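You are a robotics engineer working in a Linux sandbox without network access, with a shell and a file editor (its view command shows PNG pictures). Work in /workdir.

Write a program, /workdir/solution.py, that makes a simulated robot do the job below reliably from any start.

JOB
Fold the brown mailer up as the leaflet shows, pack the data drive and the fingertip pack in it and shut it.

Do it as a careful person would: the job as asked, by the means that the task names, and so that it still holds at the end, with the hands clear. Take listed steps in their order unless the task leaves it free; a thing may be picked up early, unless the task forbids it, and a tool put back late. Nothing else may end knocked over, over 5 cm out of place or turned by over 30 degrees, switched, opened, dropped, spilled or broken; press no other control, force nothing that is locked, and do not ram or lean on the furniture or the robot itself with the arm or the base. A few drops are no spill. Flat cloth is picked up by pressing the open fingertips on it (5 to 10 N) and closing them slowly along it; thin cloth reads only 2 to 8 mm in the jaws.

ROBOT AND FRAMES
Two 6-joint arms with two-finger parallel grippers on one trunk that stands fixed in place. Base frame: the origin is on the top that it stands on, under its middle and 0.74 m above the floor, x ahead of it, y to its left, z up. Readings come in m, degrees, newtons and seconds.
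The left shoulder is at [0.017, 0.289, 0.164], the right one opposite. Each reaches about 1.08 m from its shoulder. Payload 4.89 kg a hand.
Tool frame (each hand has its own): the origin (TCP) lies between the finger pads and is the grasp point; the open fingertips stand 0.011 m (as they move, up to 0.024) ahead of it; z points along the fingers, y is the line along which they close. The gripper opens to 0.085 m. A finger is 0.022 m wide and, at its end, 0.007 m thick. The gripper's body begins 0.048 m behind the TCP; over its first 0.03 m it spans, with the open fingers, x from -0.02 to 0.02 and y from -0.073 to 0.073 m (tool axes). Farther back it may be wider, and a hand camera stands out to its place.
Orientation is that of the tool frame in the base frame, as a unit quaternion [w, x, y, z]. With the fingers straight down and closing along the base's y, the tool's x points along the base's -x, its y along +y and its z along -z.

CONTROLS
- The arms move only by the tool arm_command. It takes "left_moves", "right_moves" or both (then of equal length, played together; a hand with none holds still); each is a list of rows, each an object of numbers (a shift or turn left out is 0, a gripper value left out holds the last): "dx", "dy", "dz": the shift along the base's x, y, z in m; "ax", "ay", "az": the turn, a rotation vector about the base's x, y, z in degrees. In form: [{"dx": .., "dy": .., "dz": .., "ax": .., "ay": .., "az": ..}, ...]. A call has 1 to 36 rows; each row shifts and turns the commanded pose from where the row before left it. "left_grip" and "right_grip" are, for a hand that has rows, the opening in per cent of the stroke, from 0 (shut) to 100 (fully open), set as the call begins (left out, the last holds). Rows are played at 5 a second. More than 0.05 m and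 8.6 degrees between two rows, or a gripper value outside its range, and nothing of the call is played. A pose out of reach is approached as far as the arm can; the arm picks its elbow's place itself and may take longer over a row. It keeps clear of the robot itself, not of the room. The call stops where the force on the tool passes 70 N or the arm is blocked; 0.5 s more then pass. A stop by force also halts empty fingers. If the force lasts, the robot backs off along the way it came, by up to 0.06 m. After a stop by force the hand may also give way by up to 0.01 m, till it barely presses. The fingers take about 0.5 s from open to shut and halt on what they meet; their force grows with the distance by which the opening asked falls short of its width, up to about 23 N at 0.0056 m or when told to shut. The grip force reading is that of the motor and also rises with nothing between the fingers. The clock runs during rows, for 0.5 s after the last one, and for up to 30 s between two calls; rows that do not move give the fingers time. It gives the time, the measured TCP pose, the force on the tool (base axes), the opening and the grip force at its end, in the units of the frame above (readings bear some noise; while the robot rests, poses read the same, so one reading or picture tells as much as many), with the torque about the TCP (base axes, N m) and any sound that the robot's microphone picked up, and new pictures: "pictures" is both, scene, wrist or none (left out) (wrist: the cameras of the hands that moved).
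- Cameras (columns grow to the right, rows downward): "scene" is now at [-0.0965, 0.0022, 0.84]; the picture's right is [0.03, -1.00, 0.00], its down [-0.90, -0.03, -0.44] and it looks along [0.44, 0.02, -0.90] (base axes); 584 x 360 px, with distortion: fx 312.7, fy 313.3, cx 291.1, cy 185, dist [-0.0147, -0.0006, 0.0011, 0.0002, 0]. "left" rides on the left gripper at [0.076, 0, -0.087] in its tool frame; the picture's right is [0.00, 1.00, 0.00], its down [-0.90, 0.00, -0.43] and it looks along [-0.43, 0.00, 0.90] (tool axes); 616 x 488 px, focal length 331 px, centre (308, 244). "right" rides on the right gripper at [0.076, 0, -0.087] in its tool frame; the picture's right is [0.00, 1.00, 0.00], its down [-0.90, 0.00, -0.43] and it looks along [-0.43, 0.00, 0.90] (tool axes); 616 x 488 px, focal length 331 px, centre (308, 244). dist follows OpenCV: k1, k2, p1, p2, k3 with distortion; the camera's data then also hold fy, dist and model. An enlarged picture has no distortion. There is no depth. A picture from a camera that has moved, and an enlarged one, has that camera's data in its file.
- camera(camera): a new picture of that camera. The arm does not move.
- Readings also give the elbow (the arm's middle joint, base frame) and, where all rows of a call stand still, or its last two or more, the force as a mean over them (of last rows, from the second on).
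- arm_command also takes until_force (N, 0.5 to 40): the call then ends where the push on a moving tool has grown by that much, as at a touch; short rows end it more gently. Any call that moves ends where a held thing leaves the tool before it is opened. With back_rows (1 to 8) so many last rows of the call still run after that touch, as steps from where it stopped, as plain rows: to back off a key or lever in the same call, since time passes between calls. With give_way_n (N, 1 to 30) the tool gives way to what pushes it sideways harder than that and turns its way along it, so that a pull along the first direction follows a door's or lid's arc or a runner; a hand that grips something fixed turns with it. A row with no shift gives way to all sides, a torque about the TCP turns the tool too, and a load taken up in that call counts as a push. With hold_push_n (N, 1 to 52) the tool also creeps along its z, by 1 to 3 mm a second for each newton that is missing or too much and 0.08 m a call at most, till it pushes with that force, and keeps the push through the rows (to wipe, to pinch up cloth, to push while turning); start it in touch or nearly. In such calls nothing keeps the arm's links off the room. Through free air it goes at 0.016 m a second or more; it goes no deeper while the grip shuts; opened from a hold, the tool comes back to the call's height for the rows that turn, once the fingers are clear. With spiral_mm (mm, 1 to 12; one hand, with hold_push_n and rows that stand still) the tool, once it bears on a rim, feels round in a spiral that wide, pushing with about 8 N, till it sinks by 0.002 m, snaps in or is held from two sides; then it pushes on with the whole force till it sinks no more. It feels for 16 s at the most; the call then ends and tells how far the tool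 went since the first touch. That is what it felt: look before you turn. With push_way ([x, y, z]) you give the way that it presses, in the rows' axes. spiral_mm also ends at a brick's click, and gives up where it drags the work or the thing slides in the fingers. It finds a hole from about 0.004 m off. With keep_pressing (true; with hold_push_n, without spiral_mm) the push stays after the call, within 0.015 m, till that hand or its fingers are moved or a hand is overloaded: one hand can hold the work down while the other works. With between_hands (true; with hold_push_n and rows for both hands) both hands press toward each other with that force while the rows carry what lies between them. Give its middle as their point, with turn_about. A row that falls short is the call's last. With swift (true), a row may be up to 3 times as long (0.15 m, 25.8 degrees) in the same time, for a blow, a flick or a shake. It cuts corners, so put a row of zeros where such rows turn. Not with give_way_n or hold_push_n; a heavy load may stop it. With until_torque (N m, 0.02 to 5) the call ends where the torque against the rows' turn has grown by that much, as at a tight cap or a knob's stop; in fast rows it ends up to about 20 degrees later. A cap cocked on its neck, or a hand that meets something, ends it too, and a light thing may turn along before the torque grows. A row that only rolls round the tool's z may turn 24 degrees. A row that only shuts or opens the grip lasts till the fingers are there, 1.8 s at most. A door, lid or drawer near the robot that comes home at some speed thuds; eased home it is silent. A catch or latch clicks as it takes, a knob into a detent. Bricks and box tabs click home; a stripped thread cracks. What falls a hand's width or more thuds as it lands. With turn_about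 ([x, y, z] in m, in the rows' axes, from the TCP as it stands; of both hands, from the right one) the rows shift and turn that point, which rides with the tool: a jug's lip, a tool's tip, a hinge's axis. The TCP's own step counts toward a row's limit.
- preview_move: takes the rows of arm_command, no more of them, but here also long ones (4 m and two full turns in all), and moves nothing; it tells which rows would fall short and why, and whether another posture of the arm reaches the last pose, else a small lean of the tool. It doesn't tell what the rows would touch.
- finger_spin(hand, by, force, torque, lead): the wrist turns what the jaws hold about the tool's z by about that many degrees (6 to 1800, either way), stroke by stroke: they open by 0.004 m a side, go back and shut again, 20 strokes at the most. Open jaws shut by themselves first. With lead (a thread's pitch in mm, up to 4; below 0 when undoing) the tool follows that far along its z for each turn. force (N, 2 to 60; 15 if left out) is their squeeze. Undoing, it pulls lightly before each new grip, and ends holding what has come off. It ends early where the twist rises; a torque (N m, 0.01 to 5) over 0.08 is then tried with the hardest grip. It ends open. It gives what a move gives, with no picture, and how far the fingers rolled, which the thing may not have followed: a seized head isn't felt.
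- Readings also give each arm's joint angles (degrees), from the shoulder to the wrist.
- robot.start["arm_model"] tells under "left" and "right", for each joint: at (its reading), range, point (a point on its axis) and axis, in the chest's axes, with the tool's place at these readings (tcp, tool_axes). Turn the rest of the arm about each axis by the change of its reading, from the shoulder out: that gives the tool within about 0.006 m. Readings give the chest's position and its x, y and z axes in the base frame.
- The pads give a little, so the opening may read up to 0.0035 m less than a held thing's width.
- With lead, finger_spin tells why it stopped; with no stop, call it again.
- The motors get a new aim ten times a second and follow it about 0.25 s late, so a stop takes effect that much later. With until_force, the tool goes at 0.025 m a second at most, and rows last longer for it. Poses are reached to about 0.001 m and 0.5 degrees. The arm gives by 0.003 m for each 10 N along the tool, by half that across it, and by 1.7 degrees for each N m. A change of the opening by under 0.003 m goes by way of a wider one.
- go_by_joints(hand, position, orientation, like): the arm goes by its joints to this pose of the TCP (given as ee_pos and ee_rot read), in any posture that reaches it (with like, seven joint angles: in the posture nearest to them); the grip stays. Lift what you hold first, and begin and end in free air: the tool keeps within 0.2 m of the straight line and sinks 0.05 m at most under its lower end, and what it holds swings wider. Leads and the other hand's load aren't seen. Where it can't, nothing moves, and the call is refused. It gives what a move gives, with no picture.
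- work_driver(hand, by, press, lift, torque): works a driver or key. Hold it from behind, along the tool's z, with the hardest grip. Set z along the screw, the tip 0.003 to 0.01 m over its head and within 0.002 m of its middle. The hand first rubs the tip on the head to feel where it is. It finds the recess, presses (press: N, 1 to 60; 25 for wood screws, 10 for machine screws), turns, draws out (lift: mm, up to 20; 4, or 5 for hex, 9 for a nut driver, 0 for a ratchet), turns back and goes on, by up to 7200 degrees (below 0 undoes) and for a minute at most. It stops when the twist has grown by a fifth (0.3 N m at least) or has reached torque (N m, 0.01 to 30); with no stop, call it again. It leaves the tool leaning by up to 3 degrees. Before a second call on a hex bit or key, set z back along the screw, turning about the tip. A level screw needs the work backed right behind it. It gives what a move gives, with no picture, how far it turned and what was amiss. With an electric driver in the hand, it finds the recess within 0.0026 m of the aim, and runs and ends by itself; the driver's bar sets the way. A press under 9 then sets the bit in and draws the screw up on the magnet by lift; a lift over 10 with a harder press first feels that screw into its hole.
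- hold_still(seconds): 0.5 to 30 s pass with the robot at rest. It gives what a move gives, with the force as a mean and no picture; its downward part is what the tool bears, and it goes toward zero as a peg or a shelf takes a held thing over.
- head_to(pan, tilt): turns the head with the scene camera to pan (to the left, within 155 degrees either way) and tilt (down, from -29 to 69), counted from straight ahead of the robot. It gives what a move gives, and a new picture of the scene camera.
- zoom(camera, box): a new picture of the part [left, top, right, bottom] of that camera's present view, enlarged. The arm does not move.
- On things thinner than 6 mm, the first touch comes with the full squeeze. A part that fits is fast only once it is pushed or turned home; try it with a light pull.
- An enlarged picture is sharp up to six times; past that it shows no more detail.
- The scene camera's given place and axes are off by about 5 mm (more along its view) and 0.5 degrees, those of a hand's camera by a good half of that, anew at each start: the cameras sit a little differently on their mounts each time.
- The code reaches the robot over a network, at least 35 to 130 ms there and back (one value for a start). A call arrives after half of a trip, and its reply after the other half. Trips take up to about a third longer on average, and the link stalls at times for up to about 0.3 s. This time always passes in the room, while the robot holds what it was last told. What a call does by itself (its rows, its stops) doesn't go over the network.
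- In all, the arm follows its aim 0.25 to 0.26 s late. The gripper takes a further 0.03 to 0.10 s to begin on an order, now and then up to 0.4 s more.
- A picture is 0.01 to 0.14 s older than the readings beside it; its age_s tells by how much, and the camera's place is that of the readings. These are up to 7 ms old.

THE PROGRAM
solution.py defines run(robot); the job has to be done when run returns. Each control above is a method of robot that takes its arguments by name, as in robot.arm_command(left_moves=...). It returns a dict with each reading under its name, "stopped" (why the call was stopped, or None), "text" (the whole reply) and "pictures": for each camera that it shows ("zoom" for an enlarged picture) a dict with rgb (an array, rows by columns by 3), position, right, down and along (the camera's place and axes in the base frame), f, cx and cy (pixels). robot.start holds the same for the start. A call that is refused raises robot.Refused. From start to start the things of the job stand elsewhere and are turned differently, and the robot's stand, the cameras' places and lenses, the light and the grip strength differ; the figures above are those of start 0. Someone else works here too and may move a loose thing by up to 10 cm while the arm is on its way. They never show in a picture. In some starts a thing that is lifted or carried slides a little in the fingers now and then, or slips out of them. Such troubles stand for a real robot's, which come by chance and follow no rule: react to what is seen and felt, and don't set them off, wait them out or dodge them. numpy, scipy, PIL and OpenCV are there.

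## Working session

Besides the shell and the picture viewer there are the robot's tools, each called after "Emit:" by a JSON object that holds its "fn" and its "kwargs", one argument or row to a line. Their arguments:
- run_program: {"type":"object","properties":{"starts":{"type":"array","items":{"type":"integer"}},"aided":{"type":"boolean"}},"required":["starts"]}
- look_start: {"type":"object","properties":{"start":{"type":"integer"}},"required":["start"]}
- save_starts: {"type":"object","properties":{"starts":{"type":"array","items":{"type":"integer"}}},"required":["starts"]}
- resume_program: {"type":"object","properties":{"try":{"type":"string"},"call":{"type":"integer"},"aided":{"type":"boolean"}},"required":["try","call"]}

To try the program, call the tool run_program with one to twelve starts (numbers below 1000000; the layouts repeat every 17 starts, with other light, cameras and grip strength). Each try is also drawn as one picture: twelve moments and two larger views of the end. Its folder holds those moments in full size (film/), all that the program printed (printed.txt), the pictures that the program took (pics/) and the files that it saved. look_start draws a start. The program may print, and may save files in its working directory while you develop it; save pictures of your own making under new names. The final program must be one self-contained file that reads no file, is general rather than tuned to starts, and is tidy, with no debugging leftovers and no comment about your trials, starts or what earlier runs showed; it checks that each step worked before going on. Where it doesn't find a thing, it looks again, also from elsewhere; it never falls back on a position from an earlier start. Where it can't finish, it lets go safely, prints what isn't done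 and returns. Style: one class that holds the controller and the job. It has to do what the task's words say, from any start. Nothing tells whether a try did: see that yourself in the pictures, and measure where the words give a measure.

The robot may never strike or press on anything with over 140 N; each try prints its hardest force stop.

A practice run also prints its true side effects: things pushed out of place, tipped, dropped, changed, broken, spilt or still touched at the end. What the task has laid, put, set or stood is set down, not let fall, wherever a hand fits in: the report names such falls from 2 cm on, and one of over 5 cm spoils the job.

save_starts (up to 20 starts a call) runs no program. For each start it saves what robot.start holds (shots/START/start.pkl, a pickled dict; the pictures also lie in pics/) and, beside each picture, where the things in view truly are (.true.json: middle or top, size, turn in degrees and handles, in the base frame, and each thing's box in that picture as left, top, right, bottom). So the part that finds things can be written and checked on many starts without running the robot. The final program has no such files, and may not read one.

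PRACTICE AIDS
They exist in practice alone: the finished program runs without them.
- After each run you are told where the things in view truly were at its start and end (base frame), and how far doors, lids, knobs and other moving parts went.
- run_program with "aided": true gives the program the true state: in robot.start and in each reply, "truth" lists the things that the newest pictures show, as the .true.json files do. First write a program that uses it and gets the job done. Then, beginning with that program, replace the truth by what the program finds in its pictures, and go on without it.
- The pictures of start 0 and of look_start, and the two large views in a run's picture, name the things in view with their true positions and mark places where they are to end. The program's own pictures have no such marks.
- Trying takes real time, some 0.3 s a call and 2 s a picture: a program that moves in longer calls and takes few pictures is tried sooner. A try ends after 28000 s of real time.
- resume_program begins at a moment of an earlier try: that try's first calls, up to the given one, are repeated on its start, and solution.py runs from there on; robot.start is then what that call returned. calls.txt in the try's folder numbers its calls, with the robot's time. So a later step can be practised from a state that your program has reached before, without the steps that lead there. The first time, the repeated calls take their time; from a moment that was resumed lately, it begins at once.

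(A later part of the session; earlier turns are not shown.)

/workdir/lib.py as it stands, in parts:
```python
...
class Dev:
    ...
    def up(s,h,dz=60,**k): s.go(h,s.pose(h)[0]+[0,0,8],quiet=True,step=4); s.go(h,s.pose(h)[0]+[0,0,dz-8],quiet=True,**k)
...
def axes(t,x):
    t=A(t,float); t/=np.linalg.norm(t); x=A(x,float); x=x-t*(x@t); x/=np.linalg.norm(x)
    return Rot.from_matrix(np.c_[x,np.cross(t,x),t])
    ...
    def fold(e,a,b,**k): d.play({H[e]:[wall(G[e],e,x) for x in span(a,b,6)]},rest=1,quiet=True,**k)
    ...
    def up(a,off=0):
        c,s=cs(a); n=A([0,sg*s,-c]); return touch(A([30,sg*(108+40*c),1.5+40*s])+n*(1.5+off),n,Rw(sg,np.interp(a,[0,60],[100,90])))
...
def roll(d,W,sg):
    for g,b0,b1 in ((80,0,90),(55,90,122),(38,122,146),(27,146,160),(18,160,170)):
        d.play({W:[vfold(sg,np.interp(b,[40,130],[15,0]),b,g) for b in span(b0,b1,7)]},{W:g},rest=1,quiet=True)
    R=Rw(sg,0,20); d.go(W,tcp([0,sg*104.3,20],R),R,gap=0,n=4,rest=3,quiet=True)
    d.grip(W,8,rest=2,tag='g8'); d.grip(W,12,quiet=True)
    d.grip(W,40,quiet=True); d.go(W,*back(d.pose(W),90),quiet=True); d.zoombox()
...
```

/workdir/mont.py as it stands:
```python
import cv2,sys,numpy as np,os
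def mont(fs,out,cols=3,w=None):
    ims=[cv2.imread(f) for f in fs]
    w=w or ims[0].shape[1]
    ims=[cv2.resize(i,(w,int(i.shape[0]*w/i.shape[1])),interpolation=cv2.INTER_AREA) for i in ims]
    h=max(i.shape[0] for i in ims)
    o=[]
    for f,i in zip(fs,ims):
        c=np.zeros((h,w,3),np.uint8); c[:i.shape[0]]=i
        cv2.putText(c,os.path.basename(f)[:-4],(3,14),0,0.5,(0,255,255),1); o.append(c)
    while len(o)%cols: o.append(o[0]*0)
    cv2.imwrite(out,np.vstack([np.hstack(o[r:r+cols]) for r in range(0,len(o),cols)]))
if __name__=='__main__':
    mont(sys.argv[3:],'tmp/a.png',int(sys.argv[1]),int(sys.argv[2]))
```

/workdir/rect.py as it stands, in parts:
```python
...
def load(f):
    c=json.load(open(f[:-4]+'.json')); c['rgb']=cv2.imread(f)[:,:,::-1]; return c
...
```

View /workdir/tmp/a.png

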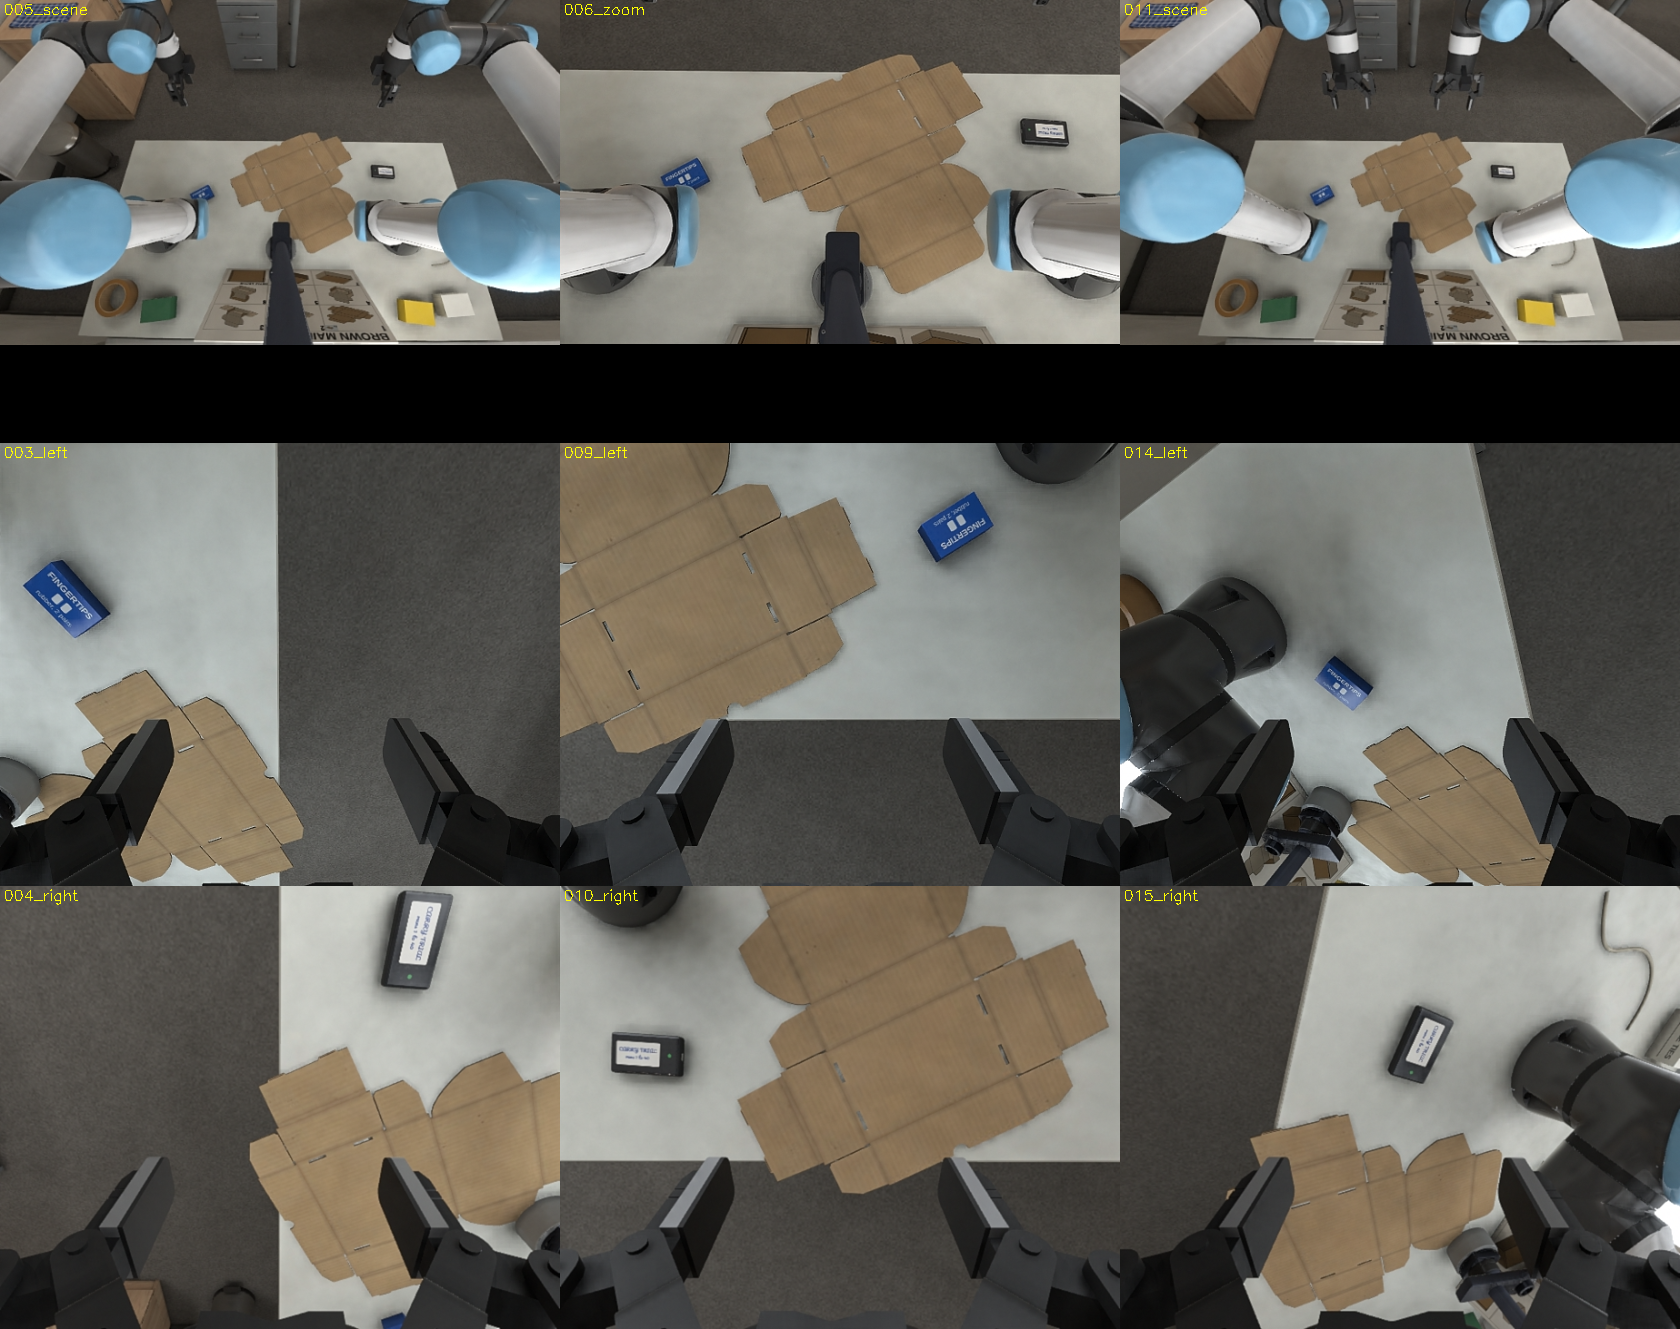

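```bash
cd /workdir; python mont.py 5 390 $(for i in $(seq 17 33); do ls runs/03[45]_start$i/pics/006_zoom.png; done)
```

```text
ls: cannot access 'runs/03[45]_start23/pics/006_zoom.png': No such file or directory
ls: cannot access 'runs/03[45]_start26/pics/006_zoom.png': No such file or directory
ls: cannot access 'runs/03[45]_start27/pics/006_zoom.png': No such file or directory
ls: cannot access 'runs/03[45]_start28/pics/006_zoom.png': No such file or directory
ls: cannot access 'runs/03[45]_start29/pics/006_zoom.png': No such file or directory
ls: cannot access 'runs/03[45]_start30/pics/006_zoom.png': No such file or directory
ls: cannot access 'runs/03[45]_start31/pics/006_zoom.png': No such file or directory
ls: cannot access 'runs/03[45]_start32/pics/006_zoom.png': No such file or directory
```

View /workdir/tmp/a.png

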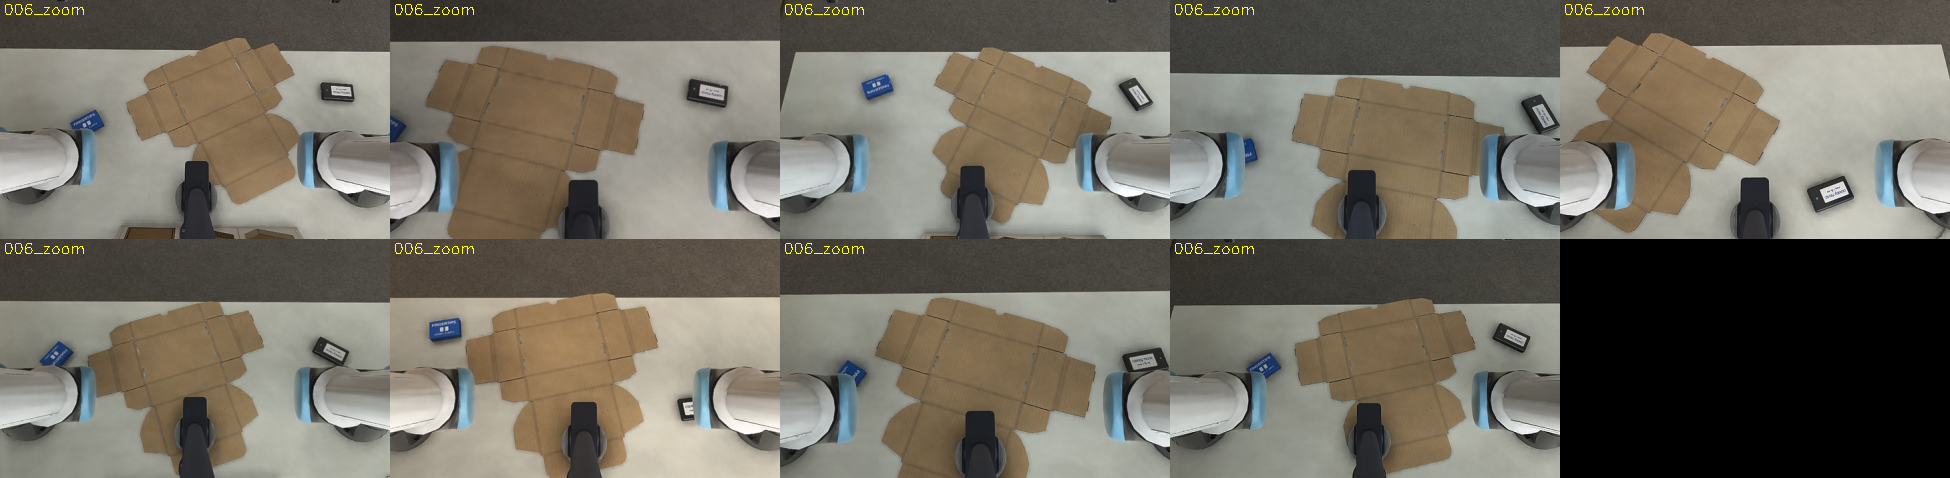

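```bash
cd /workdir; cat > tmp/t1.py <<'E'
import pickle,numpy as np,glob,sys
sys.path.insert(0,'.')
np.set_printoptions(precision=3,suppress=True,linewidth=200)
for i in range(17,34):
    d,T=pickle.load(open(glob.glob(f'runs/03[45]_start{i}/survey.pkl')[0],'rb'))
    S=d[2][1]['scene']; Z=d[3][1]['zoom']; L=d[4][1]['left']; R=d[5][1]['right']
    def at(c,P):
        q=np.array(P)-c['position']; z=q@c['along']; x=int(c['f']*(q@c['right'])/z+c['cx']); y=int(c['f']*(q@c['down'])/z+c['cy'])
        if not(3<x<c['rgb'].shape[1]-3 and 3<y<c['rgb'].shape[0]-3): return None
        return np.median(c['rgb'][y-3:y+4,x-3:x+4].reshape(-1,3),0).astype(int)
    m=T['mailer']['centre']
    print(i,'f',round(S['f']),round(L['f']),round(R['f']),np.array(S['position']),'card',at(Z,m),at(L,m),at(R,m),'table',at(Z,[.32,-.33,0]),at(L,[.32,.33,0]),at(R,[.32,-.33,0]),'floor',at(Z,[.5,0,0]), np.allclose(S['along'],Z['along'],atol=1e-4))
print({k:v for k,v in Z.items() if k!='rgb'}); print({k:v for k,v in S.items() if k!='rgb'})
E
python tmp/t1.py
```

```text
17 f 244 331 331 [-0.099  0.     0.838] card [146 120  88] [140 119  92] [140 116  87] table [169 167 157] [146 153 150] [160 162 156] floor [73 69 63] True
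18 f 308 331 331 [-0.098 -0.     0.836] card [126 102  76] [131 106  78] [123  98  72] table [160 157 148] [105  85  63] [131 126 119] floor [61 57 52] True
19 f 251 331 331 [-0.099  0.     0.838] card [150 127  95] [133 112  81] [134 112  82] table [178 182 173] [143 145 135] [164 166 159] floor [76 73 67] True
20 f 287 331 331 [-0.099  0.     0.838] card [129 111  83] [138 115  85] [155 133  98] table [163 168 162] [170 172 164] [196 202 192] floor [68 68 64] True
21 f 287 331 331 [-0.099 -0.     0.838] card [144 119  87] [141 117  84] [158 130  96] table [195 192 180] [129 106  77] [198 197 187] floor [81 75 68] True
22 f 242 331 331 [-0.099  0.     0.838] card [137 114  82] [152 130  95] [129 111  83] table [166 167 156] [179 183 174] [156 165 160] floor [69 66 59] True
23 f 312 331 331 [-0.099 -0.     0.838] card [122 104  78] [141 117  85] [149 121  86] table [148 153 146] [151 152 142] [187 184 170] floor [58 57 54] True
24 f 268 331 331 [-0.099  0.     0.838] card [171 138  96] [196 156 108] [169 133  92] table [199 190 172] [161 151 136] [212 201 181] floor [86 76 65] True
25 f 299 331 331 [-0.099 -0.     0.838] card [131 108  79] [128 104  74] [132 109  77] table [162 165 155] [147 144 132] [176 177 165] floor [68 65 58] True
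26 f 300 331 331 [-0.099 -0.     0.838] card [132  95  64] [131 109  81] [125 104  78] table [163 143 125] [142 143 135] [162 163 156] floor [63 51 43] True
27 f 259 331 331 [-0.099  0.     0.838] card [179 151 112] [171 138 101] [177 149 111] table [199 200 190] [191 180 167] [222 223 215] floor [99 92 83] True
28 f 234 331 331 [-0.099 -0.     0.838] card [154 127  91] [166 135  98] [178 149 109] table [187 184 172] [204 197 185] [216 217 206] floor [86 79 72] True
29 f 258 331 331 [-0.099  0.     0.838] card [130 105  74] [122  95  67] [136 115  83] table [163 161 149] [150 143 129] [175 179 169] floor [65 59 52] True
30 f 236 331 331 [-0.099  0.     0.838] card [154 122  87] [141 118  83] [166 137  97] table [192 185 169] [146 144 132] [206 202 187] floor [83 74 65] True
31 f 250 331 331 [-0.099  0.     0.838] card [128 103  70] [146 120  83] [130 107  76] table [141 138 122] [119 119 107] [144 146 135] floor [62 57 47] True
32 f 289 331 331 [-0.099  0.     0.838] card [182 149 106] [170 138  97] [185 159 118] table [213 209 192] [198 190 171] [221 226 218] floor [99 90 78] True
33 f 253 331 331 [-0.099 -0.     0.838] card [122 102  74] [135 114  82] [142 118  82] table [150 151 140] [147 152 140] [167 168 151] floor [63 61 55] True
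{'position': array([-0.099, -0.   ,  0.838]), 'right': array([-0., -1.,  0.]), 'down': array([-0.914,  0.   , -0.406]), 'along': array([ 0.406, -0.   , -0.914]), 'f': 502.3, 'cx': 290.2, 'cy': 150.0, 'age_s': 0.049}
{'position': array([-0.099, -0.   ,  0.838]), 'right': array([-0., -1.,  0.]), 'down': array([-0.914,  0.   , -0.406]), 'along': array([ 0.406, -0.   , -0.914]), 'f': 252.9, 'cx': 291.1, 'cy': 185.0, 'fy': 253.4, 'dist': array([-0.015, -0.001,  0.001,  0.   ,  0.   ]), 'model': 'radial', 'age_s': 0.045}
```

```bash
mkdir -p /workdir/src; cd /workdir/src; cat > 10_head.py <<'E'
"""Fold a roll-end mailer from its flat blank, pack two things in it and shut it.

Lengths are in mm and angles in degrees; metres appear only at the robot's interface.
The box frame has its origin under the middle of the mailer's floor, u toward the front wall,
v to the left and z up. A side of the box, and a hand, is +1 for left and -1 for right;
an end is +1 for the front wall and -1 for the back wall, which carries the lid.
A pose is a pair (position of the TCP, rotation).
"""
import itertools

import cv2
import numpy as np
from scipy.optimize import least_squares
from scipy.spatial.transform import Rotation as Rot

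LEFT, RIGHT = 1, -1
FRONT, BACK = 1, -1
HAND = {LEFT: 'left', RIGHT: 'right'}
UP = np.array([0., 0., 1.])
DOWN = Rot.from_quat([0, 1, 0, 0])

# The blank: thickness, and where its creases lie.
CARD = 3.0
END_CREASE, SIDE_CREASE, EAR_CREASE, WING_CREASE = 66.5, 108.0, 105.2, 97.2
WALL, LID, TUCK, WALL_TOP = 63.2, 130.6, 57.0, 6.7
EAR_END = 167.2

# The things to pack: length, width, height, and the colour that sets them off from the table.
ITEMS = {'data drive': ((88., 52., 16.), 'dark'), 'fingertip pack': ((75., 48., 20.), 'blue')}


# ---------------------------------------------------------------- geometry

def vec(*values):
    return np.array(values, float)


def cs(angle):
    return np.cos(np.radians(angle)), np.sin(np.radians(angle))


def wrap(angle, period=360):
    return (angle + period / 2) % period - period / 2


def rx(angle):
    return Rot.from_rotvec([np.radians(angle), 0, 0])


def ry(angle):
    return Rot.from_rotvec([0, np.radians(angle), 0])


def rz(angle):
    return Rot.from_rotvec([0, 0, np.radians(angle)])


def span(start, end, step=7.5):
    """Even steps from start (left out) to end."""
    return np.linspace(start, end, int(abs(end - start) / step) + 2)[1:]


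def rectangle(u0, u1, v0, v1):
    return [(u0, v0), (u1, v0), (u1, v1), (u0, v1)]


def blank_panels():
    """Each panel of the flat blank: its parent, a point on its crease, the crease's axis, its outline."""
    lid, tuck = -END_CREASE - WALL, -END_CREASE - WALL - LID
    top = SIDE_CREASE + WALL
    inner = top + WALL_TOP
    panels = {
        'floor': (None, (0, 0), (0, 0), rectangle(-END_CREASE, END_CREASE, -SIDE_CREASE, SIDE_CREASE)),
        ('wall', FRONT): ('floor', (END_CREASE, 0), (0, -1), rectangle(END_CREASE, 129, -EAR_CREASE, EAR_CREASE)),
        ('wall', BACK): ('floor', (-END_CREASE, 0), (0, 1), rectangle(lid, -END_CREASE, -EAR_CREASE, EAR_CREASE)),
        'lid': (('wall', BACK), (lid, 0), (0, 1), rectangle(tuck, lid, -WING_CREASE, WING_CREASE)),
        'tuck': ('lid', (tuck, 0), (0, 1), [(tuck, -91.3), (tuck, 91.3), (-300, 91.3), (-312, 85), (tuck - TUCK, 72),
                                            (tuck - TUCK, -72), (-312, -85), (-300, -91.3)]),
    }
    for s in (LEFT, RIGHT):
        def add(name, parent, crease, outline):
            panels[name] = (parent, (0, s * crease), (s, 0), [(u, s * v) for u, v in outline])
        for e in (FRONT, BACK):
            add(('ear', e, s), ('wall', e), EAR_CREASE, [(e * u, v) for u, v in (
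                (69.5, EAR_CREASE), (127.5, EAR_CREASE), (125.5, 142.5), (112, EAR_END), (69.5, EAR_END))])
        add(('outer', s), 'floor', SIDE_CREASE, rectangle(-68, 68, SIDE_CREASE, top))
        add(('top', s), ('outer', s), top, rectangle(-64, 64, top, inner))
        add(('inner', s), ('top', s), inner, [(-63.5, inner), (63.5, inner), (61, 240.5), (-61, 240.5)])
        add(('wing', s), 'lid', WING_CREASE, [(-132.5, WING_CREASE), (-140, 120), (-160, 141), (-188, 151.3),
                                              (-234.5, 151.3), (-253.5, WING_CREASE)])
    return panels


PANELS = blank_panels()


def mailer_plates(place, fold):
    """The mailer at place (x, y, yaw) with its creases at the angles in fold.

    A plate is (rotation matrix, offset, outline, thickness).
    """
    plates = {}
    for name, (parent, point, axis, outline) in PANELS.items():
        if parent is None:
            turn, offset = rz(place[2]).as_matrix(), vec(place[0], place[1], 0)
        else:
            crease = vec(*point, CARD / 2)
            bend = cv2.Rodrigues(vec(*axis, 0) * np.radians(fold.get(name, 0)))[0]
            turn, offset = plates[parent][:2]
            turn, offset = turn @ bend, offset + turn @ (crease - bend @ crease)
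        plates[name] = (turn, offset, np.array(outline, float), CARD)
    return plates


def item_plates(name, place, z=0.):
    (length, width, height), _ = ITEMS[name]
    outline = np.array(rectangle(-length / 2, length / 2, -width / 2, width / 2))
    return {name: (rz(place[2]).as_matrix(), vec(place[0], place[1], z), outline, height)}


def plate_corners(plate):
    turn, offset, outline, thickness = plate
    return np.vstack([np.c_[outline, np.full(len(outline), z)] for z in (0, thickness)]) @ turn.T + offset


def plate_distance(plate, points):
    """Distance of each point from a convex plate."""
    turn, offset, outline, thickness = plate
    local = (points - offset) @ turn
    edge = np.roll(outline, -1, 0) - outline
    arm = local[:, None, :2] - outline
    along = np.clip((arm * edge).sum(-1) / (edge * edge).sum(-1), 0, 1)
    aside = np.linalg.norm(arm - along[..., None] * edge, axis=-1).min(1)
    cross = edge[:, 0] * arm[..., 1] - edge[:, 1] * arm[..., 0]
    aside[(cross >= 0).all(1) | (cross <= 0).all(1)] = 0
    return np.hypot(aside, np.maximum(np.abs(local[:, 2] - thickness / 2) - thickness / 2, 0))


E
cat > 20_pictures.py <<'E'
# ---------------------------------------------------------------- pictures
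# A view is a dict: camera, position, axes (right, down, along as columns), focal, centre, dist, rgb.

def corrected(view, error):
    """The view with its camera shifted (mm) and turned (degrees) in its own axes."""
    turn = cv2.Rodrigues(np.radians(error[3:]))[0]
    return dict(view, position=view['position'] + view['axes'] @ error[:3], axes=view['axes'] @ turn)


def project(view, points):
    """Pixels of points, and the size of a pixel at each of them."""
    local = (points - view['position']) @ view['axes']
    depth = np.maximum(local[..., 2], 20)
    x, y = np.clip(local[..., 0] / depth, -3, 3), np.clip(local[..., 1] / depth, -3, 3)
    k1, k2, p1, p2, k3 = view['dist']
    r2 = np.minimum(x * x + y * y, 3)
    radial = 1 + r2 * (k1 + r2 * (k2 + r2 * k3))
    bent = np.stack([x * radial + 2 * p1 * x * y + p2 * (r2 + 2 * x * x),
                     y * radial + p1 * (r2 + 2 * y * y) + 2 * p2 * x * y], -1)
    return bent * view['focal'] + view['centre'], depth / view['focal'][0]


def sample(image, pixels, outside=0.):
    """The image's values at rows of pixels."""
    return cv2.remap(image, pixels.astype(np.float32), None, cv2.INTER_LINEAR,
                     borderMode=cv2.BORDER_CONSTANT, borderValue=outside)


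def colour_maps(view, colour):
    """Two images: how surely (-1 to 1) a pixel has the colour, and a level that steps at its edges."""
    if colour not in view:
        rgb = cv2.GaussianBlur(view['rgb'], (0, 0), 0.7)
        red, green, blue = cv2.split(rgb)
        total = red + green + blue + 0.05
        if colour == 'brown':
            level = red - blue
            sure = np.minimum(level / total - 0.075, (green - blue) / total - 0.035) / 0.035
        elif colour == 'blue':
            level = -red
            sure = ((blue - red) / total - 0.2) / 0.1
        elif colour == 'dark':
            level = -total / 3
            sure = np.minimum((0.38 - total / 3) / 0.1, (0.2 - np.abs(blue - red) / total) / 0.05)
        else:
            level = total / 3
            sure = np.minimum((level - 0.5) / 0.1, (0.075 - np.abs(blue - red) / total) / 0.03)
        view[colour] = np.clip(sure, -1, 1), level
    return view[colour]


def silhouette(view, plates):
    mask = np.zeros(view['rgb'].shape[:2], np.uint8)
    for plate in plates.values():
        pixels = project(view, plate_corners(plate))[0]
        cv2.fillConvexPoly(mask, cv2.convexHull(np.round(pixels * 16).astype(np.int32)), 1, shift=4)
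    return mask.astype(np.float32)


def outline_points(view, plates, spacing=4):
    """Points on the plates' outline in a view: their plates' names, their places on them, outward normals."""
    mask = silhouette(view, plates)
    found = {}
    for name, (turn, offset, outline, thickness) in plates.items():
        local, edge = [], []
        for a, b in zip(outline, np.roll(outline, -1, 0)):
            count = int(np.linalg.norm(b - a) / spacing) + 1
            local += [(*(a + (b - a) * (i + 0.5) / count), 0) for i in range(count)]
            edge += [(*(b - a) / np.linalg.norm(b - a), 0)] * count
        low, edge = np.array(local), np.array(edge)
        high = low + thickness * UP
        at_low, at_high, ahead, middle = (project(view, p @ turn.T + offset)[0] for p in (
            low, high, low + edge, (low + high).mean(0) / 2))
        normal = (ahead - at_low) @ np.array([[0., -1], [1, 0]])
        normal /= np.linalg.norm(normal, axis=1, keepdims=True) + 1e-9
        normal *= np.sign((((at_low + at_high) / 2 - middle) * normal).sum(1))[:, None]
        upper = (((at_high - at_low) * normal).sum(1) > 0)[:, None]
        pixels = np.where(upper, at_high, at_low)
        free = sample(mask, pixels[:, None] + normal[:, None] * vec(2.5, 5)[:, None], 1).max(1) < 0.5
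        if free.any():
            found[name] = np.where(upper, high, low)[free], normal[free]
    return found


def match_edges(view, plates, colour, reach):
    """Pair the plates' outline with the nearest edges of the colour, at most reach mm away.

    Gives the pairs (plate, points on it, normals, pixels) and how many outline points there were.
    """
    sure, level = colour_maps(view, colour)
    pairs, total = [], 0
    for name, (local, normal) in outline_points(view, plates).items():
        pixels, scale = project(view, local @ plates[name][0].T + plates[name][1])
        half = int(2 * max(reach / scale.mean(), 2))
        steps = np.arange(-half - 6, half + 7) / 2
        line = pixels[:, None] + normal[:, None] * steps[:, None]
        is_in, value = sample(sure, line, np.nan), sample(level, line, np.nan)
        middle = np.arange(6, len(steps) - 6)
        step = sum(value[:, middle - k] - value[:, middle + k] for k in (1, 2, 3))
        real = (is_in[:, middle - 6] > 0) & (is_in[:, middle + 6] < 0)
        step = np.nan_to_num(np.where(real, step, 0))
        best = (step * (1 - 0.4 * np.abs(steps[middle]) / steps[middle[-1]])).argmax(1)
        rows = np.flatnonzero((best > 0) & (best < len(middle) - 1))
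        before, peak, after = (step[rows, best[rows] + k] for k in (-1, 0, 1))
        good = (before > 0) & (after > 0)
        shift = np.clip(0.5 * (before - after) / np.minimum(before - 2 * peak + after, -1e-6), -1, 1)
        rows, distance = rows[good], (steps[middle[best[rows]]] + shift / 2)[good]
        total += len(local)
        if len(rows):
            pairs.append((name, local[rows], normal[rows], pixels[rows] + normal[rows] * distance[:, None]))
    return pairs, total


def edge_errors(view, plates, pairs):
    errors = [np.zeros(0)]
    for name, local, normal, target in pairs:
        pixels, scale = project(view, local @ plates[name][0].T + plates[name][1])
        errors.append(((pixels - target) * normal).sum(1) * scale)
    return np.concatenate(errors)


def fit_outline(model, guess, spread, colour, reaches):
    """Fit the parameters of model, which gives (views, plates), to the colour's edges.

    Gives the parameters and the share of the outline that then lies on an edge.
    """
    guess, spread = np.array(guess, float), np.array(spread, float)
    values = guess.copy()
    for reach in reaches:
        views, plates = model(values)
        matches = [match_edges(view, plates, colour, reach) for view in views]

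        def errors(trial):
            views, plates = model(trial)
            return np.concatenate([edge_errors(view, plates, pairs) for view, (pairs, _) in zip(views, matches)])

        def softened(trial):
            error, soft = errors(trial), max(reach / 4, 0.7)
            return np.r_[np.sign(error) * np.sqrt(np.log1p((error / soft) ** 2)) * soft / 2, (trial - guess) / spread]

        values = least_squares(softened, values, x_scale=spread, max_nfev=12).x
    return values, (np.abs(errors(values)) < 2).sum() / max(sum(total for _, total in matches), 1)


def overlap(views, plates, colour):
    """Area (square cm) of the plates' silhouette that has the colour, less the area that has not."""
    middle = np.mean([plate[1] for plate in plates.values()], 0)
    return sum((silhouette(view, plates) * colour_maps(view, colour)[0]).sum() * project(view, middle)[1] ** 2
               for view in views) / 100


def search_place(views, probes, around, distance, step, yaws):
    """The place (x, y, yaw) near around at which the probes best have their colours, and that score.

    A probe is (colour, weight, points relative to the place); what no view shows counts nothing.
    """
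    shifts = np.arange(-distance, distance + step / 2, step)
    grid = np.array([(around[0] + x, around[1] + y, 0) for x in shifts for y in shifts])
    best = -np.inf, None
    for yaw in yaws:
        score = np.zeros(len(grid))
        for colour, weight, points in probes:
            points = grid[:, None] + rz(yaw).apply(points)
            seen = [sample(colour_maps(view, colour)[0], project(view, points)[0]) for view in views]
            score += weight * np.max(seen, 0).mean(1)
        if score.max() > best[0]:
            best = score.max(), vec(*grid[score.argmax(), :2], yaw)
    return best[1], best[0]


E
cd /workdir; cat > tmp/vis.py <<'E'
import pickle,glob,sys,time
exec(open('src/10_head.py').read()); exec(open('src/20_pictures.py').read())
np.set_printoptions(precision=1,suppress=True,linewidth=200)
WB={}
def mkview(cam,p):
    rgb=p['rgb'].astype(np.float32)
    if cam not in WB:
        px=rgb[::4,::4].reshape(-1,3); w=px.min(1); WB[cam]=np.median(px[w>=np.percentile(w,75)],0)
    return dict(camera=cam,position=np.array(p['position'])*1000,axes=np.c_[p['right'],p['down'],p['along']],focal=vec(p['f'],p.get('fy',p['f'])),centre=vec(p['cx'],p['cy'])-0.5,dist=p['dist'] if p.get('dist') is not None else np.zeros(5),rgb=(rgb/WB[cam]).astype(np.float32))
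def load(i):
    d,T=pickle.load(open(glob.glob(f'runs/03[45]_start{i}/survey.pkl')[0],'rb')); WB.clear(); V={}
    for k in (3,4,5,0,1,2,6,7,8):
        t,p=d[k][:2]; (n,q),=p.items(); V[t+(n[0] if n in('left','right') else '')]=mkview('scene' if n=='zoom' else n,q)
    return V,T
def trueplace(T):
    P=[];Q=[]
    for n,t in T.items():
        if 'pivot' not in t: continue
        s=1 if n.startswith('right') else -1
        q={'front wall':(66.5,0),'back wall':(-66.5,0)}.get(n) or ((0,s*108) if 'outer' in n else (0,s*171.3) if 'top' in n else (0,s*178) if 'inner' in n else None)
        if q: P.append(q); Q.append(np.array(t['pivot'][:2])*1000)
    P.append((0,0)); Q.append(np.array(T['mailer']['centre'][:2])*1000); P=np.array(P);Q=np.array(Q)
    return least_squares(lambda x:(rz(x[2]).apply(np.c_[P,P[:,0]*0])[:,:2]+x[:2]-Q).ravel(),[*Q[-1],T['mailer']['yaw']-90]).x
def draw(view,plates,colour=None,reach=3):
    im=np.clip(view['rgb']*190,0,255).astype(np.uint8)[:,:,::-1].copy()
    for n,(l,nr) in outline_points(view,plates).items():
        for p in project(view,l@plates[n][0].T+plates[n][1])[0]: cv2.circle(im,(int(round(p[0])),int(round(p[1]))),0,(0,0,255),1)
    if colour:
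        for n,l,nr,t in match_edges(view,plates,colour,reach)[0]:
            for p in t: cv2.circle(im,(int(round(p[0])),int(round(p[1]))),0,(0,255,0),1)
    return im
E
cat > tmp/t2.py <<'E'
exec(open('tmp/vis.py').read())
for i in range(17,34):
    V,T=load(i); tp=trueplace(T); t0=time.time()
    x0=tp+[5,-6,2]
    o=''
    for names in (('Al','Ar'),('Z',),):
        x,q=fit_outline(lambda x:([V[n] for n in names],mailer_plates(x,{})),x0,[50,50,20],'brown',(20,10,4,3)); o+=f' {x-tp} {q:.2f}'
    for names in (('Al','Ar','Z'),('Al','Ar','Bl','Br','Z'),('Al','Ar','Bl','Br','Cl','Cr','Z')):
        cams=['scene','left','right']
        def model(x): return [corrected(V[n],x[3+6*cams.index(V[n]['camera']):][:6]) for n in names],mailer_plates(x[:3],{})
        x,q=fit_outline(model,np.r_[x0,np.zeros(18)],[50,50,20]+[4,4,6,.5,.5,.5]+[2.5,2.5,3,.3,.3,.3]*2,'brown',(20,12,6,3,3)); o+=f' | {x[:3]-tp} {q:.2f}'
    print(i,o,round(time.time()-t0,1)); 
    if i<20: print('    ',x[3:])
E
python tmp/t2.py
```

```text
17  [ 2.  -2.6 -0.2] 0.81 [ 2.4 -8.5 -0.5] 0.86 | [ 0.4 -1.7 -0.1] 0.90 | [-0.5 -1.4  0.2] 0.84 | [-0.8 -1.1  0. ] 0.81 15.8
     [-0.6 -0.9 -0.1 -0.3 -0.4 -0.5  1.5 -4.   1.9  0.1 -0.1  0.1 -0.  -3.7 -2.1 -0.3  0.2 -0.2]
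18  [1.4 1.4 0.6] 0.59 [-13.3  -3.3   0.1] 0.38 | [0.8 2.1 0.3] 0.86 | [-0.4  0.2  0.1] 0.78 | [-0.8  0.1  0. ] 0.77 15.0
     [  0.5  -0.8 -15.2   0.5   0.1   0.2  -3.1  -2.8  -5.3  -0.5  -0.    0.3  -2.3  -1.4  -1.1   0.4   0.2   0.3]
19  [1.  0.  0.2] 0.58 [-10.4   5.7   0.3] 0.60 | [ 1.3 -1.1  0.1] 0.86 | [ 0.6 -0.4  0.2] 0.77 | [0.1 0.1 0.2] 0.73 14.8
     [-1.1 -0.3 -3.6  0.5  0.3  0.   2.3 -3.7  0.7 -0.3 -0.3 -0.2  0.3 -3.2 -7.2  0.1 -0.1 -0.2]
20  [-1.3 -2.9 -1.1] 0.42 [ 2.3  3.3 -0.6] 0.81 | [-0.4  0.9 -0.2] 0.90 | [-1.2 -1.8  0.1] 0.79 | [-1.6 -1.9  0.1] 0.73 11.5
21  [ 4.1 -1.9  0.2] 0.64 [-14.4  -1.    0.4] 0.81 | [-0.2  0.3  0.1] 0.85 | [-0.8 -0.7 -0. ] 0.77 | [-1.  -0.8  0. ] 0.78 14.5
22  [-1.4  3.7 -0.1] 0.90 [ 6.  -2.2 -0.1] 0.85 | [-0.3  2.7 -0. ] 0.89 | [-1.3  1.7 -0.1] 0.81 | [-1.7  1.5 -0. ] 0.81 13.2
23  [ 3.2 -0.4 -0. ] 0.83 [-4.8 -8.4 -0.5] 0.89 | [ 1.8 -0.1 -0.1] 0.92 | [ 0.4 -0.3  0.1] 0.83 | [0.2 0.  0.1] 0.80 16.2
24  [0.5 0.9 0.2] 0.76 [6.7 0.1 0.1] 0.74 | [ 1.9 -0.9  0.1] 0.90 | [-0.7 -0.6  0.1] 0.81 | [-0.9 -0.6  0.1] 0.81 13.1
25  [ 0.9 -0.2 -0.1] 0.77 [  5.6 -13.1   0.4] 0.90 | [ 0.3 -0.4  0.1] 0.92 | [-2.  -0.7  0. ] 0.82 | [-2.2 -0.7  0. ] 0.78 12.7
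26  [-1.4 -0.7 -0.2] 0.74 [ 4.5  0.5 -0.1] 0.41 | [-1.6  0.  -0.2] 0.91 | [-0.1  0.9  0. ] 0.82 | [-0.3  1.2 -0. ] 0.78 19.8
27  [-1.3 -1.5 -0.3] 0.85 [13.6  1.8 -0.6] 0.39 | [-0.7 -1.2 -0.3] 0.92 | [-0.1 -0.4 -0.1] 0.82 | [-0.4 -0.6 -0.1] 0.80 21.6
28  [-1.2 -1.5 -0.2] 0.80 [ 2.8  3.7 -0.2] 0.92 | [-1.   2.4 -0.1] 0.94 | [-0.5 -1.2 -0. ] 0.81 | [-0.8 -1.2  0. ] 0.72 18.0
29  [-1.7  0.7 -0.3] 0.43 [-4.4  5.7  0.1] 0.69 | [1.3 0.8 0. ] 0.90 | [-0.8 -0.1  0. ] 0.82 | [-0.9  0.1 -0. ] 0.80 21.3
30  [3.2 4.4 1.2] 0.41 [ 0.3 13.8 -0.6] 0.82 | [1.6 3.8 0. ] 0.90 | [-0.3  0.6  0. ] 0.82 | [-0.6  0.5  0. ] 0.79 22.1
31  [2.3 0.1 0. ] 0.75 [-2.2 -9.5 -0.3] 0.66 | [ 1.4 -0.9  0. ] 0.89 | [ 0. -1.  0.] 0.83 | [-0.3 -0.9 -0. ] 0.82 18.1
32  [0.1 0.1 0.2] 0.74 [ 9.7  2.1 -0. ] 0.82 | [0.4 0.5 0.1] 0.89 | [-0.1  0.8 -0.1] 0.82 | [-0.5  0.6 -0. ] 0.78 18.1
33  [1.8 2.1 0.1] 0.79 [ -7.3 -11.6   0.3] 0.47 | [0.7 0.9 0.1] 0.90 | [-0.1 -0.5  0.2] 0.80 | [-0.2 -0.4  0.2] 0.77 18.4
```

```bash
cd /workdir; cat > tmp/t3.py <<'E'
exec(open('tmp/vis.py').read())
V,T=load(20); tp=trueplace(T); x0=tp+[5,-6,2]; names=('Al','Ar','Bl','Br','Z'); cams=['scene','left','right']
def model(x): return [corrected(V[n],x[3+6*cams.index(V[n]['camera']):][:6]) for n in names],mailer_plates(x[:3],{})
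x,q=fit_outline(model,np.r_[x0,np.zeros(18)],[50,50,20]+[4,4,6,.5,.5,.5]+[2.5,2.5,3,.3,.3,.3]*2,'brown',(20,12,6,3,3))
vs,pl=model(x)
for n,v in zip(names,vs):
    cv2.imwrite(f'tmp/o_{n}.png',draw(v,pl,'brown'))
    pairs,_=match_edges(v,pl,'brown',3)
    print(n,' '.join(f"{str(p[0]).replace(chr(39),'').replace(' ','')}:{np.median(edge_errors(v,pl,[p])):.1f}" for p in pairs))
E
python tmp/t3.py; python mont.py 2 900 tmp/o_Al.png tmp/o_Br.png
```

```text
Al (wall,1):-0.1 (ear,1,1):0.4 (ear,-1,1):-0.2 (outer,1):-0.6 (top,1):0.1 (inner,1):0.2 (ear,1,-1):0.5
Ar (wall,1):-0.4 (ear,1,1):0.2 (ear,-1,1):-0.2 (outer,1):-0.8 (top,1):0.6 (inner,1):0.4 (ear,1,-1):0.3 (outer,-1):-0.2 (top,-1):0.6 (inner,-1):0.5
Bl (wall,1):-0.2 (ear,1,1):0.7 (ear,-1,1):0.4 (top,1):0.7 (inner,1):0.6 (wing,1):2.1 (ear,1,-1):0.8 (outer,-1):0.2 (top,-1):-0.9 (inner,-1):0.9
Br (wall,1):-0.6 (ear,1,1):-0.0 (top,1):0.0 (inner,1):0.8 (ear,1,-1):0.2 (ear,-1,-1):0.3 (outer,-1):-0.4 (top,-1):0.6 (inner,-1):0.3
Z (wall,1):-0.2 (ear,1,1):0.5 (ear,-1,1):0.1 (outer,1):-0.1 (top,1):0.5 (inner,1):0.4 (wing,1):0.0 (ear,1,-1):0.3 (ear,-1,-1):0.1 (outer,-1):-1.2 (top,-1):-0.1 (inner,-1):0.1 (wing,-1):1.3
```

View /workdir/tmp/a.png

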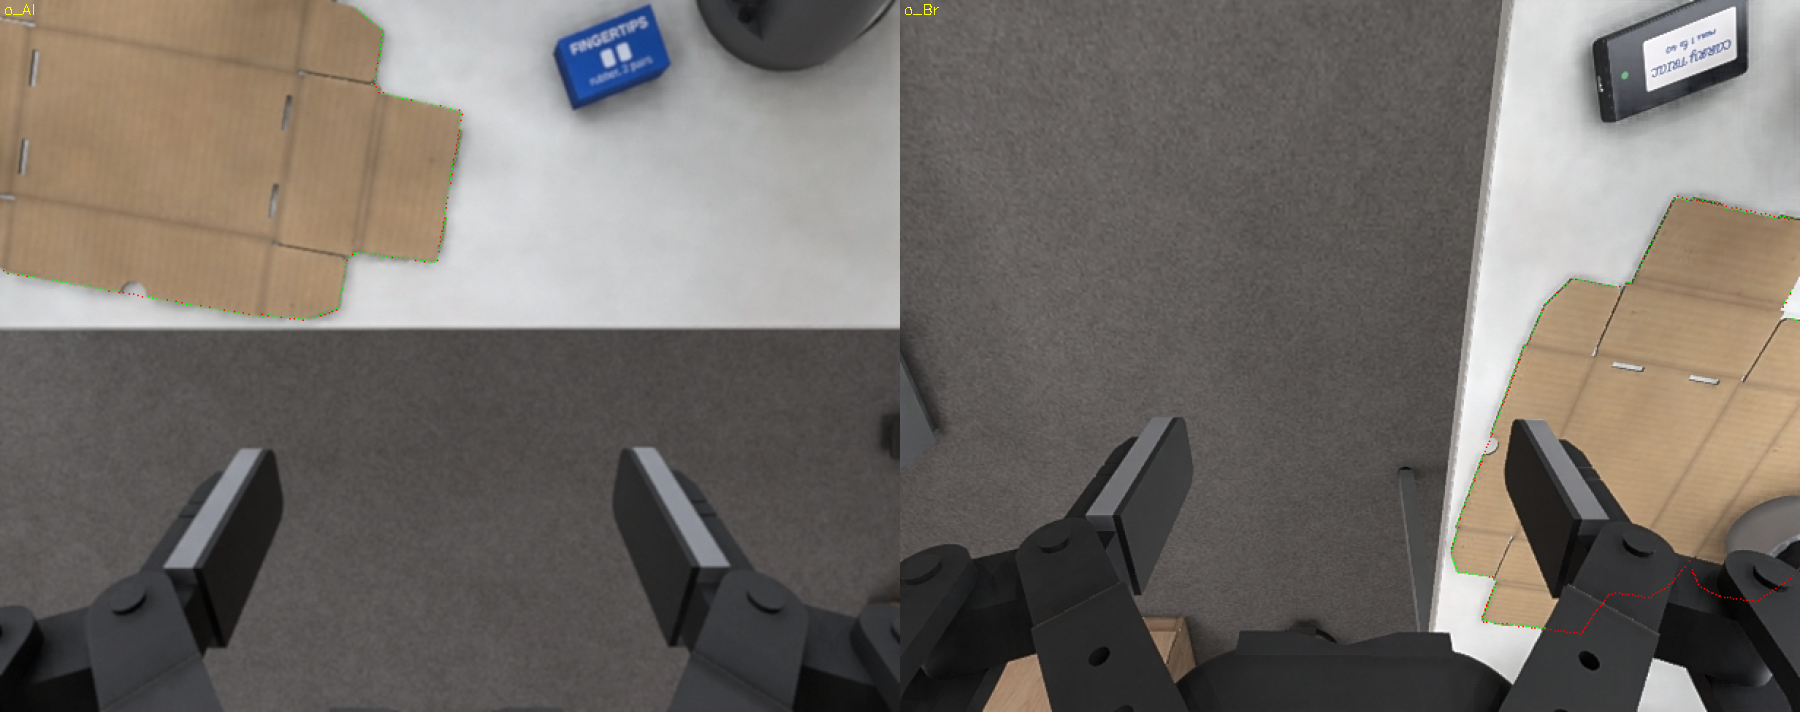

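```bash
cd /workdir; cat > tmp/t4.py <<'E'
exec(open('tmp/vis.py').read())
CAL={}
for i in range(17,34):
    V,T=load(i); tp=trueplace(T); x0=tp+[2,-2,1]; names=('Al','Ar','Bl','Br','Z'); cams=['scene','left','right']
    def model(x): return [corrected(V[n],x[3+6*cams.index(V[n]['camera']):][:6]) for n in names],mailer_plates(x[:3],{})
    x,q=fit_outline(model,np.r_[x0,np.zeros(18)],[50,50,20]+[4,4,8,.5,.5,.5]+[3,3,4,.3,.3,.3]*2,'brown',(20,8,3))
    CAL[i]=x; print(i,x[:3]-tp,end=';')
pickle.dump(CAL,open('tmp/cal.pkl','wb'))
acc=[]
for i in CAL:
    V,T=load(i); x=CAL[i]
    for n in ('Al','Ar','Z'):
        v=corrected(V[n],x[3+6*cams.index(V[n]['camera']):][:6])
        for s in (1,-1):
            U,W=np.meshgrid(np.arange(-330,140,.5),np.arange(0,250,.5),indexing='ij')
            P=rz(x[2]).apply(np.c_[U.ravel(),s*W.ravel(),U.ravel()*0+2])+[x[0],x[1],0]
            acc.append(sample(colour_maps(v,'brown')[0],project(v,P)[0].reshape(*U.shape,2),np.nan))
m=np.nanpercentile(np.array(acc)[:,:420],70,axis=0)
for u in list(range(-316,-294,3))+list(range(-256,-128,6)):
    r=m[int((u+330)*2)]; print(u,np.flatnonzero(r[:330]>0.6).max()/2 if (r[:330]>0.6).any() else None,end=' | ')
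E
python tmp/t4.py 2>&1 | grep -v Warn
```

```text
17 [-0.5 -1.4  0.1];18 [-0.5  0.2  0.1];19 [ 0.5 -0.4  0.2];20 [-1.2 -1.8  0.1];21 [-0.8 -0.7 -0. ];22 [-1.3  1.8 -0.1];23 [ 0.4 -0.4  0.1];24 [-0.7 -0.6  0.1];25 [-2.  -0.7  0. ];26 [-0.1  0.9  0. ];27 [-0.1 -0.4 -0.1];28 [-0.5 -1.1 -0. ];29 [-0.7 -0.1  0. ];30 [-0.3  0.6  0. ];31 [ 0.  -0.9 -0. ];32 [-0.1  0.9 -0.1];33 [-0.1 -0.5  0.2];-316 None | -313 79.5 | -310 84.0 | -307 86.5 | -304 88.5 | -301 89.5 | -298 90.0 | -295 90.5 | -256 96.5 | -250 102.5 | -244 119.0 | -238 136.5 | -232 149.5 | -226 149.5 | -220 149.5 | -214 149.5 | -208 149.5 | -202 149.5 | -196 149.5 | -190 149.5 | -184 147.5 | -178 144.0 | -172 141.0 | -166 137.5 | -160 133.5 | -154 129.0 | -148 123.5 | -142 116.5 | -136 106.0 | -130 99.5 | 
```

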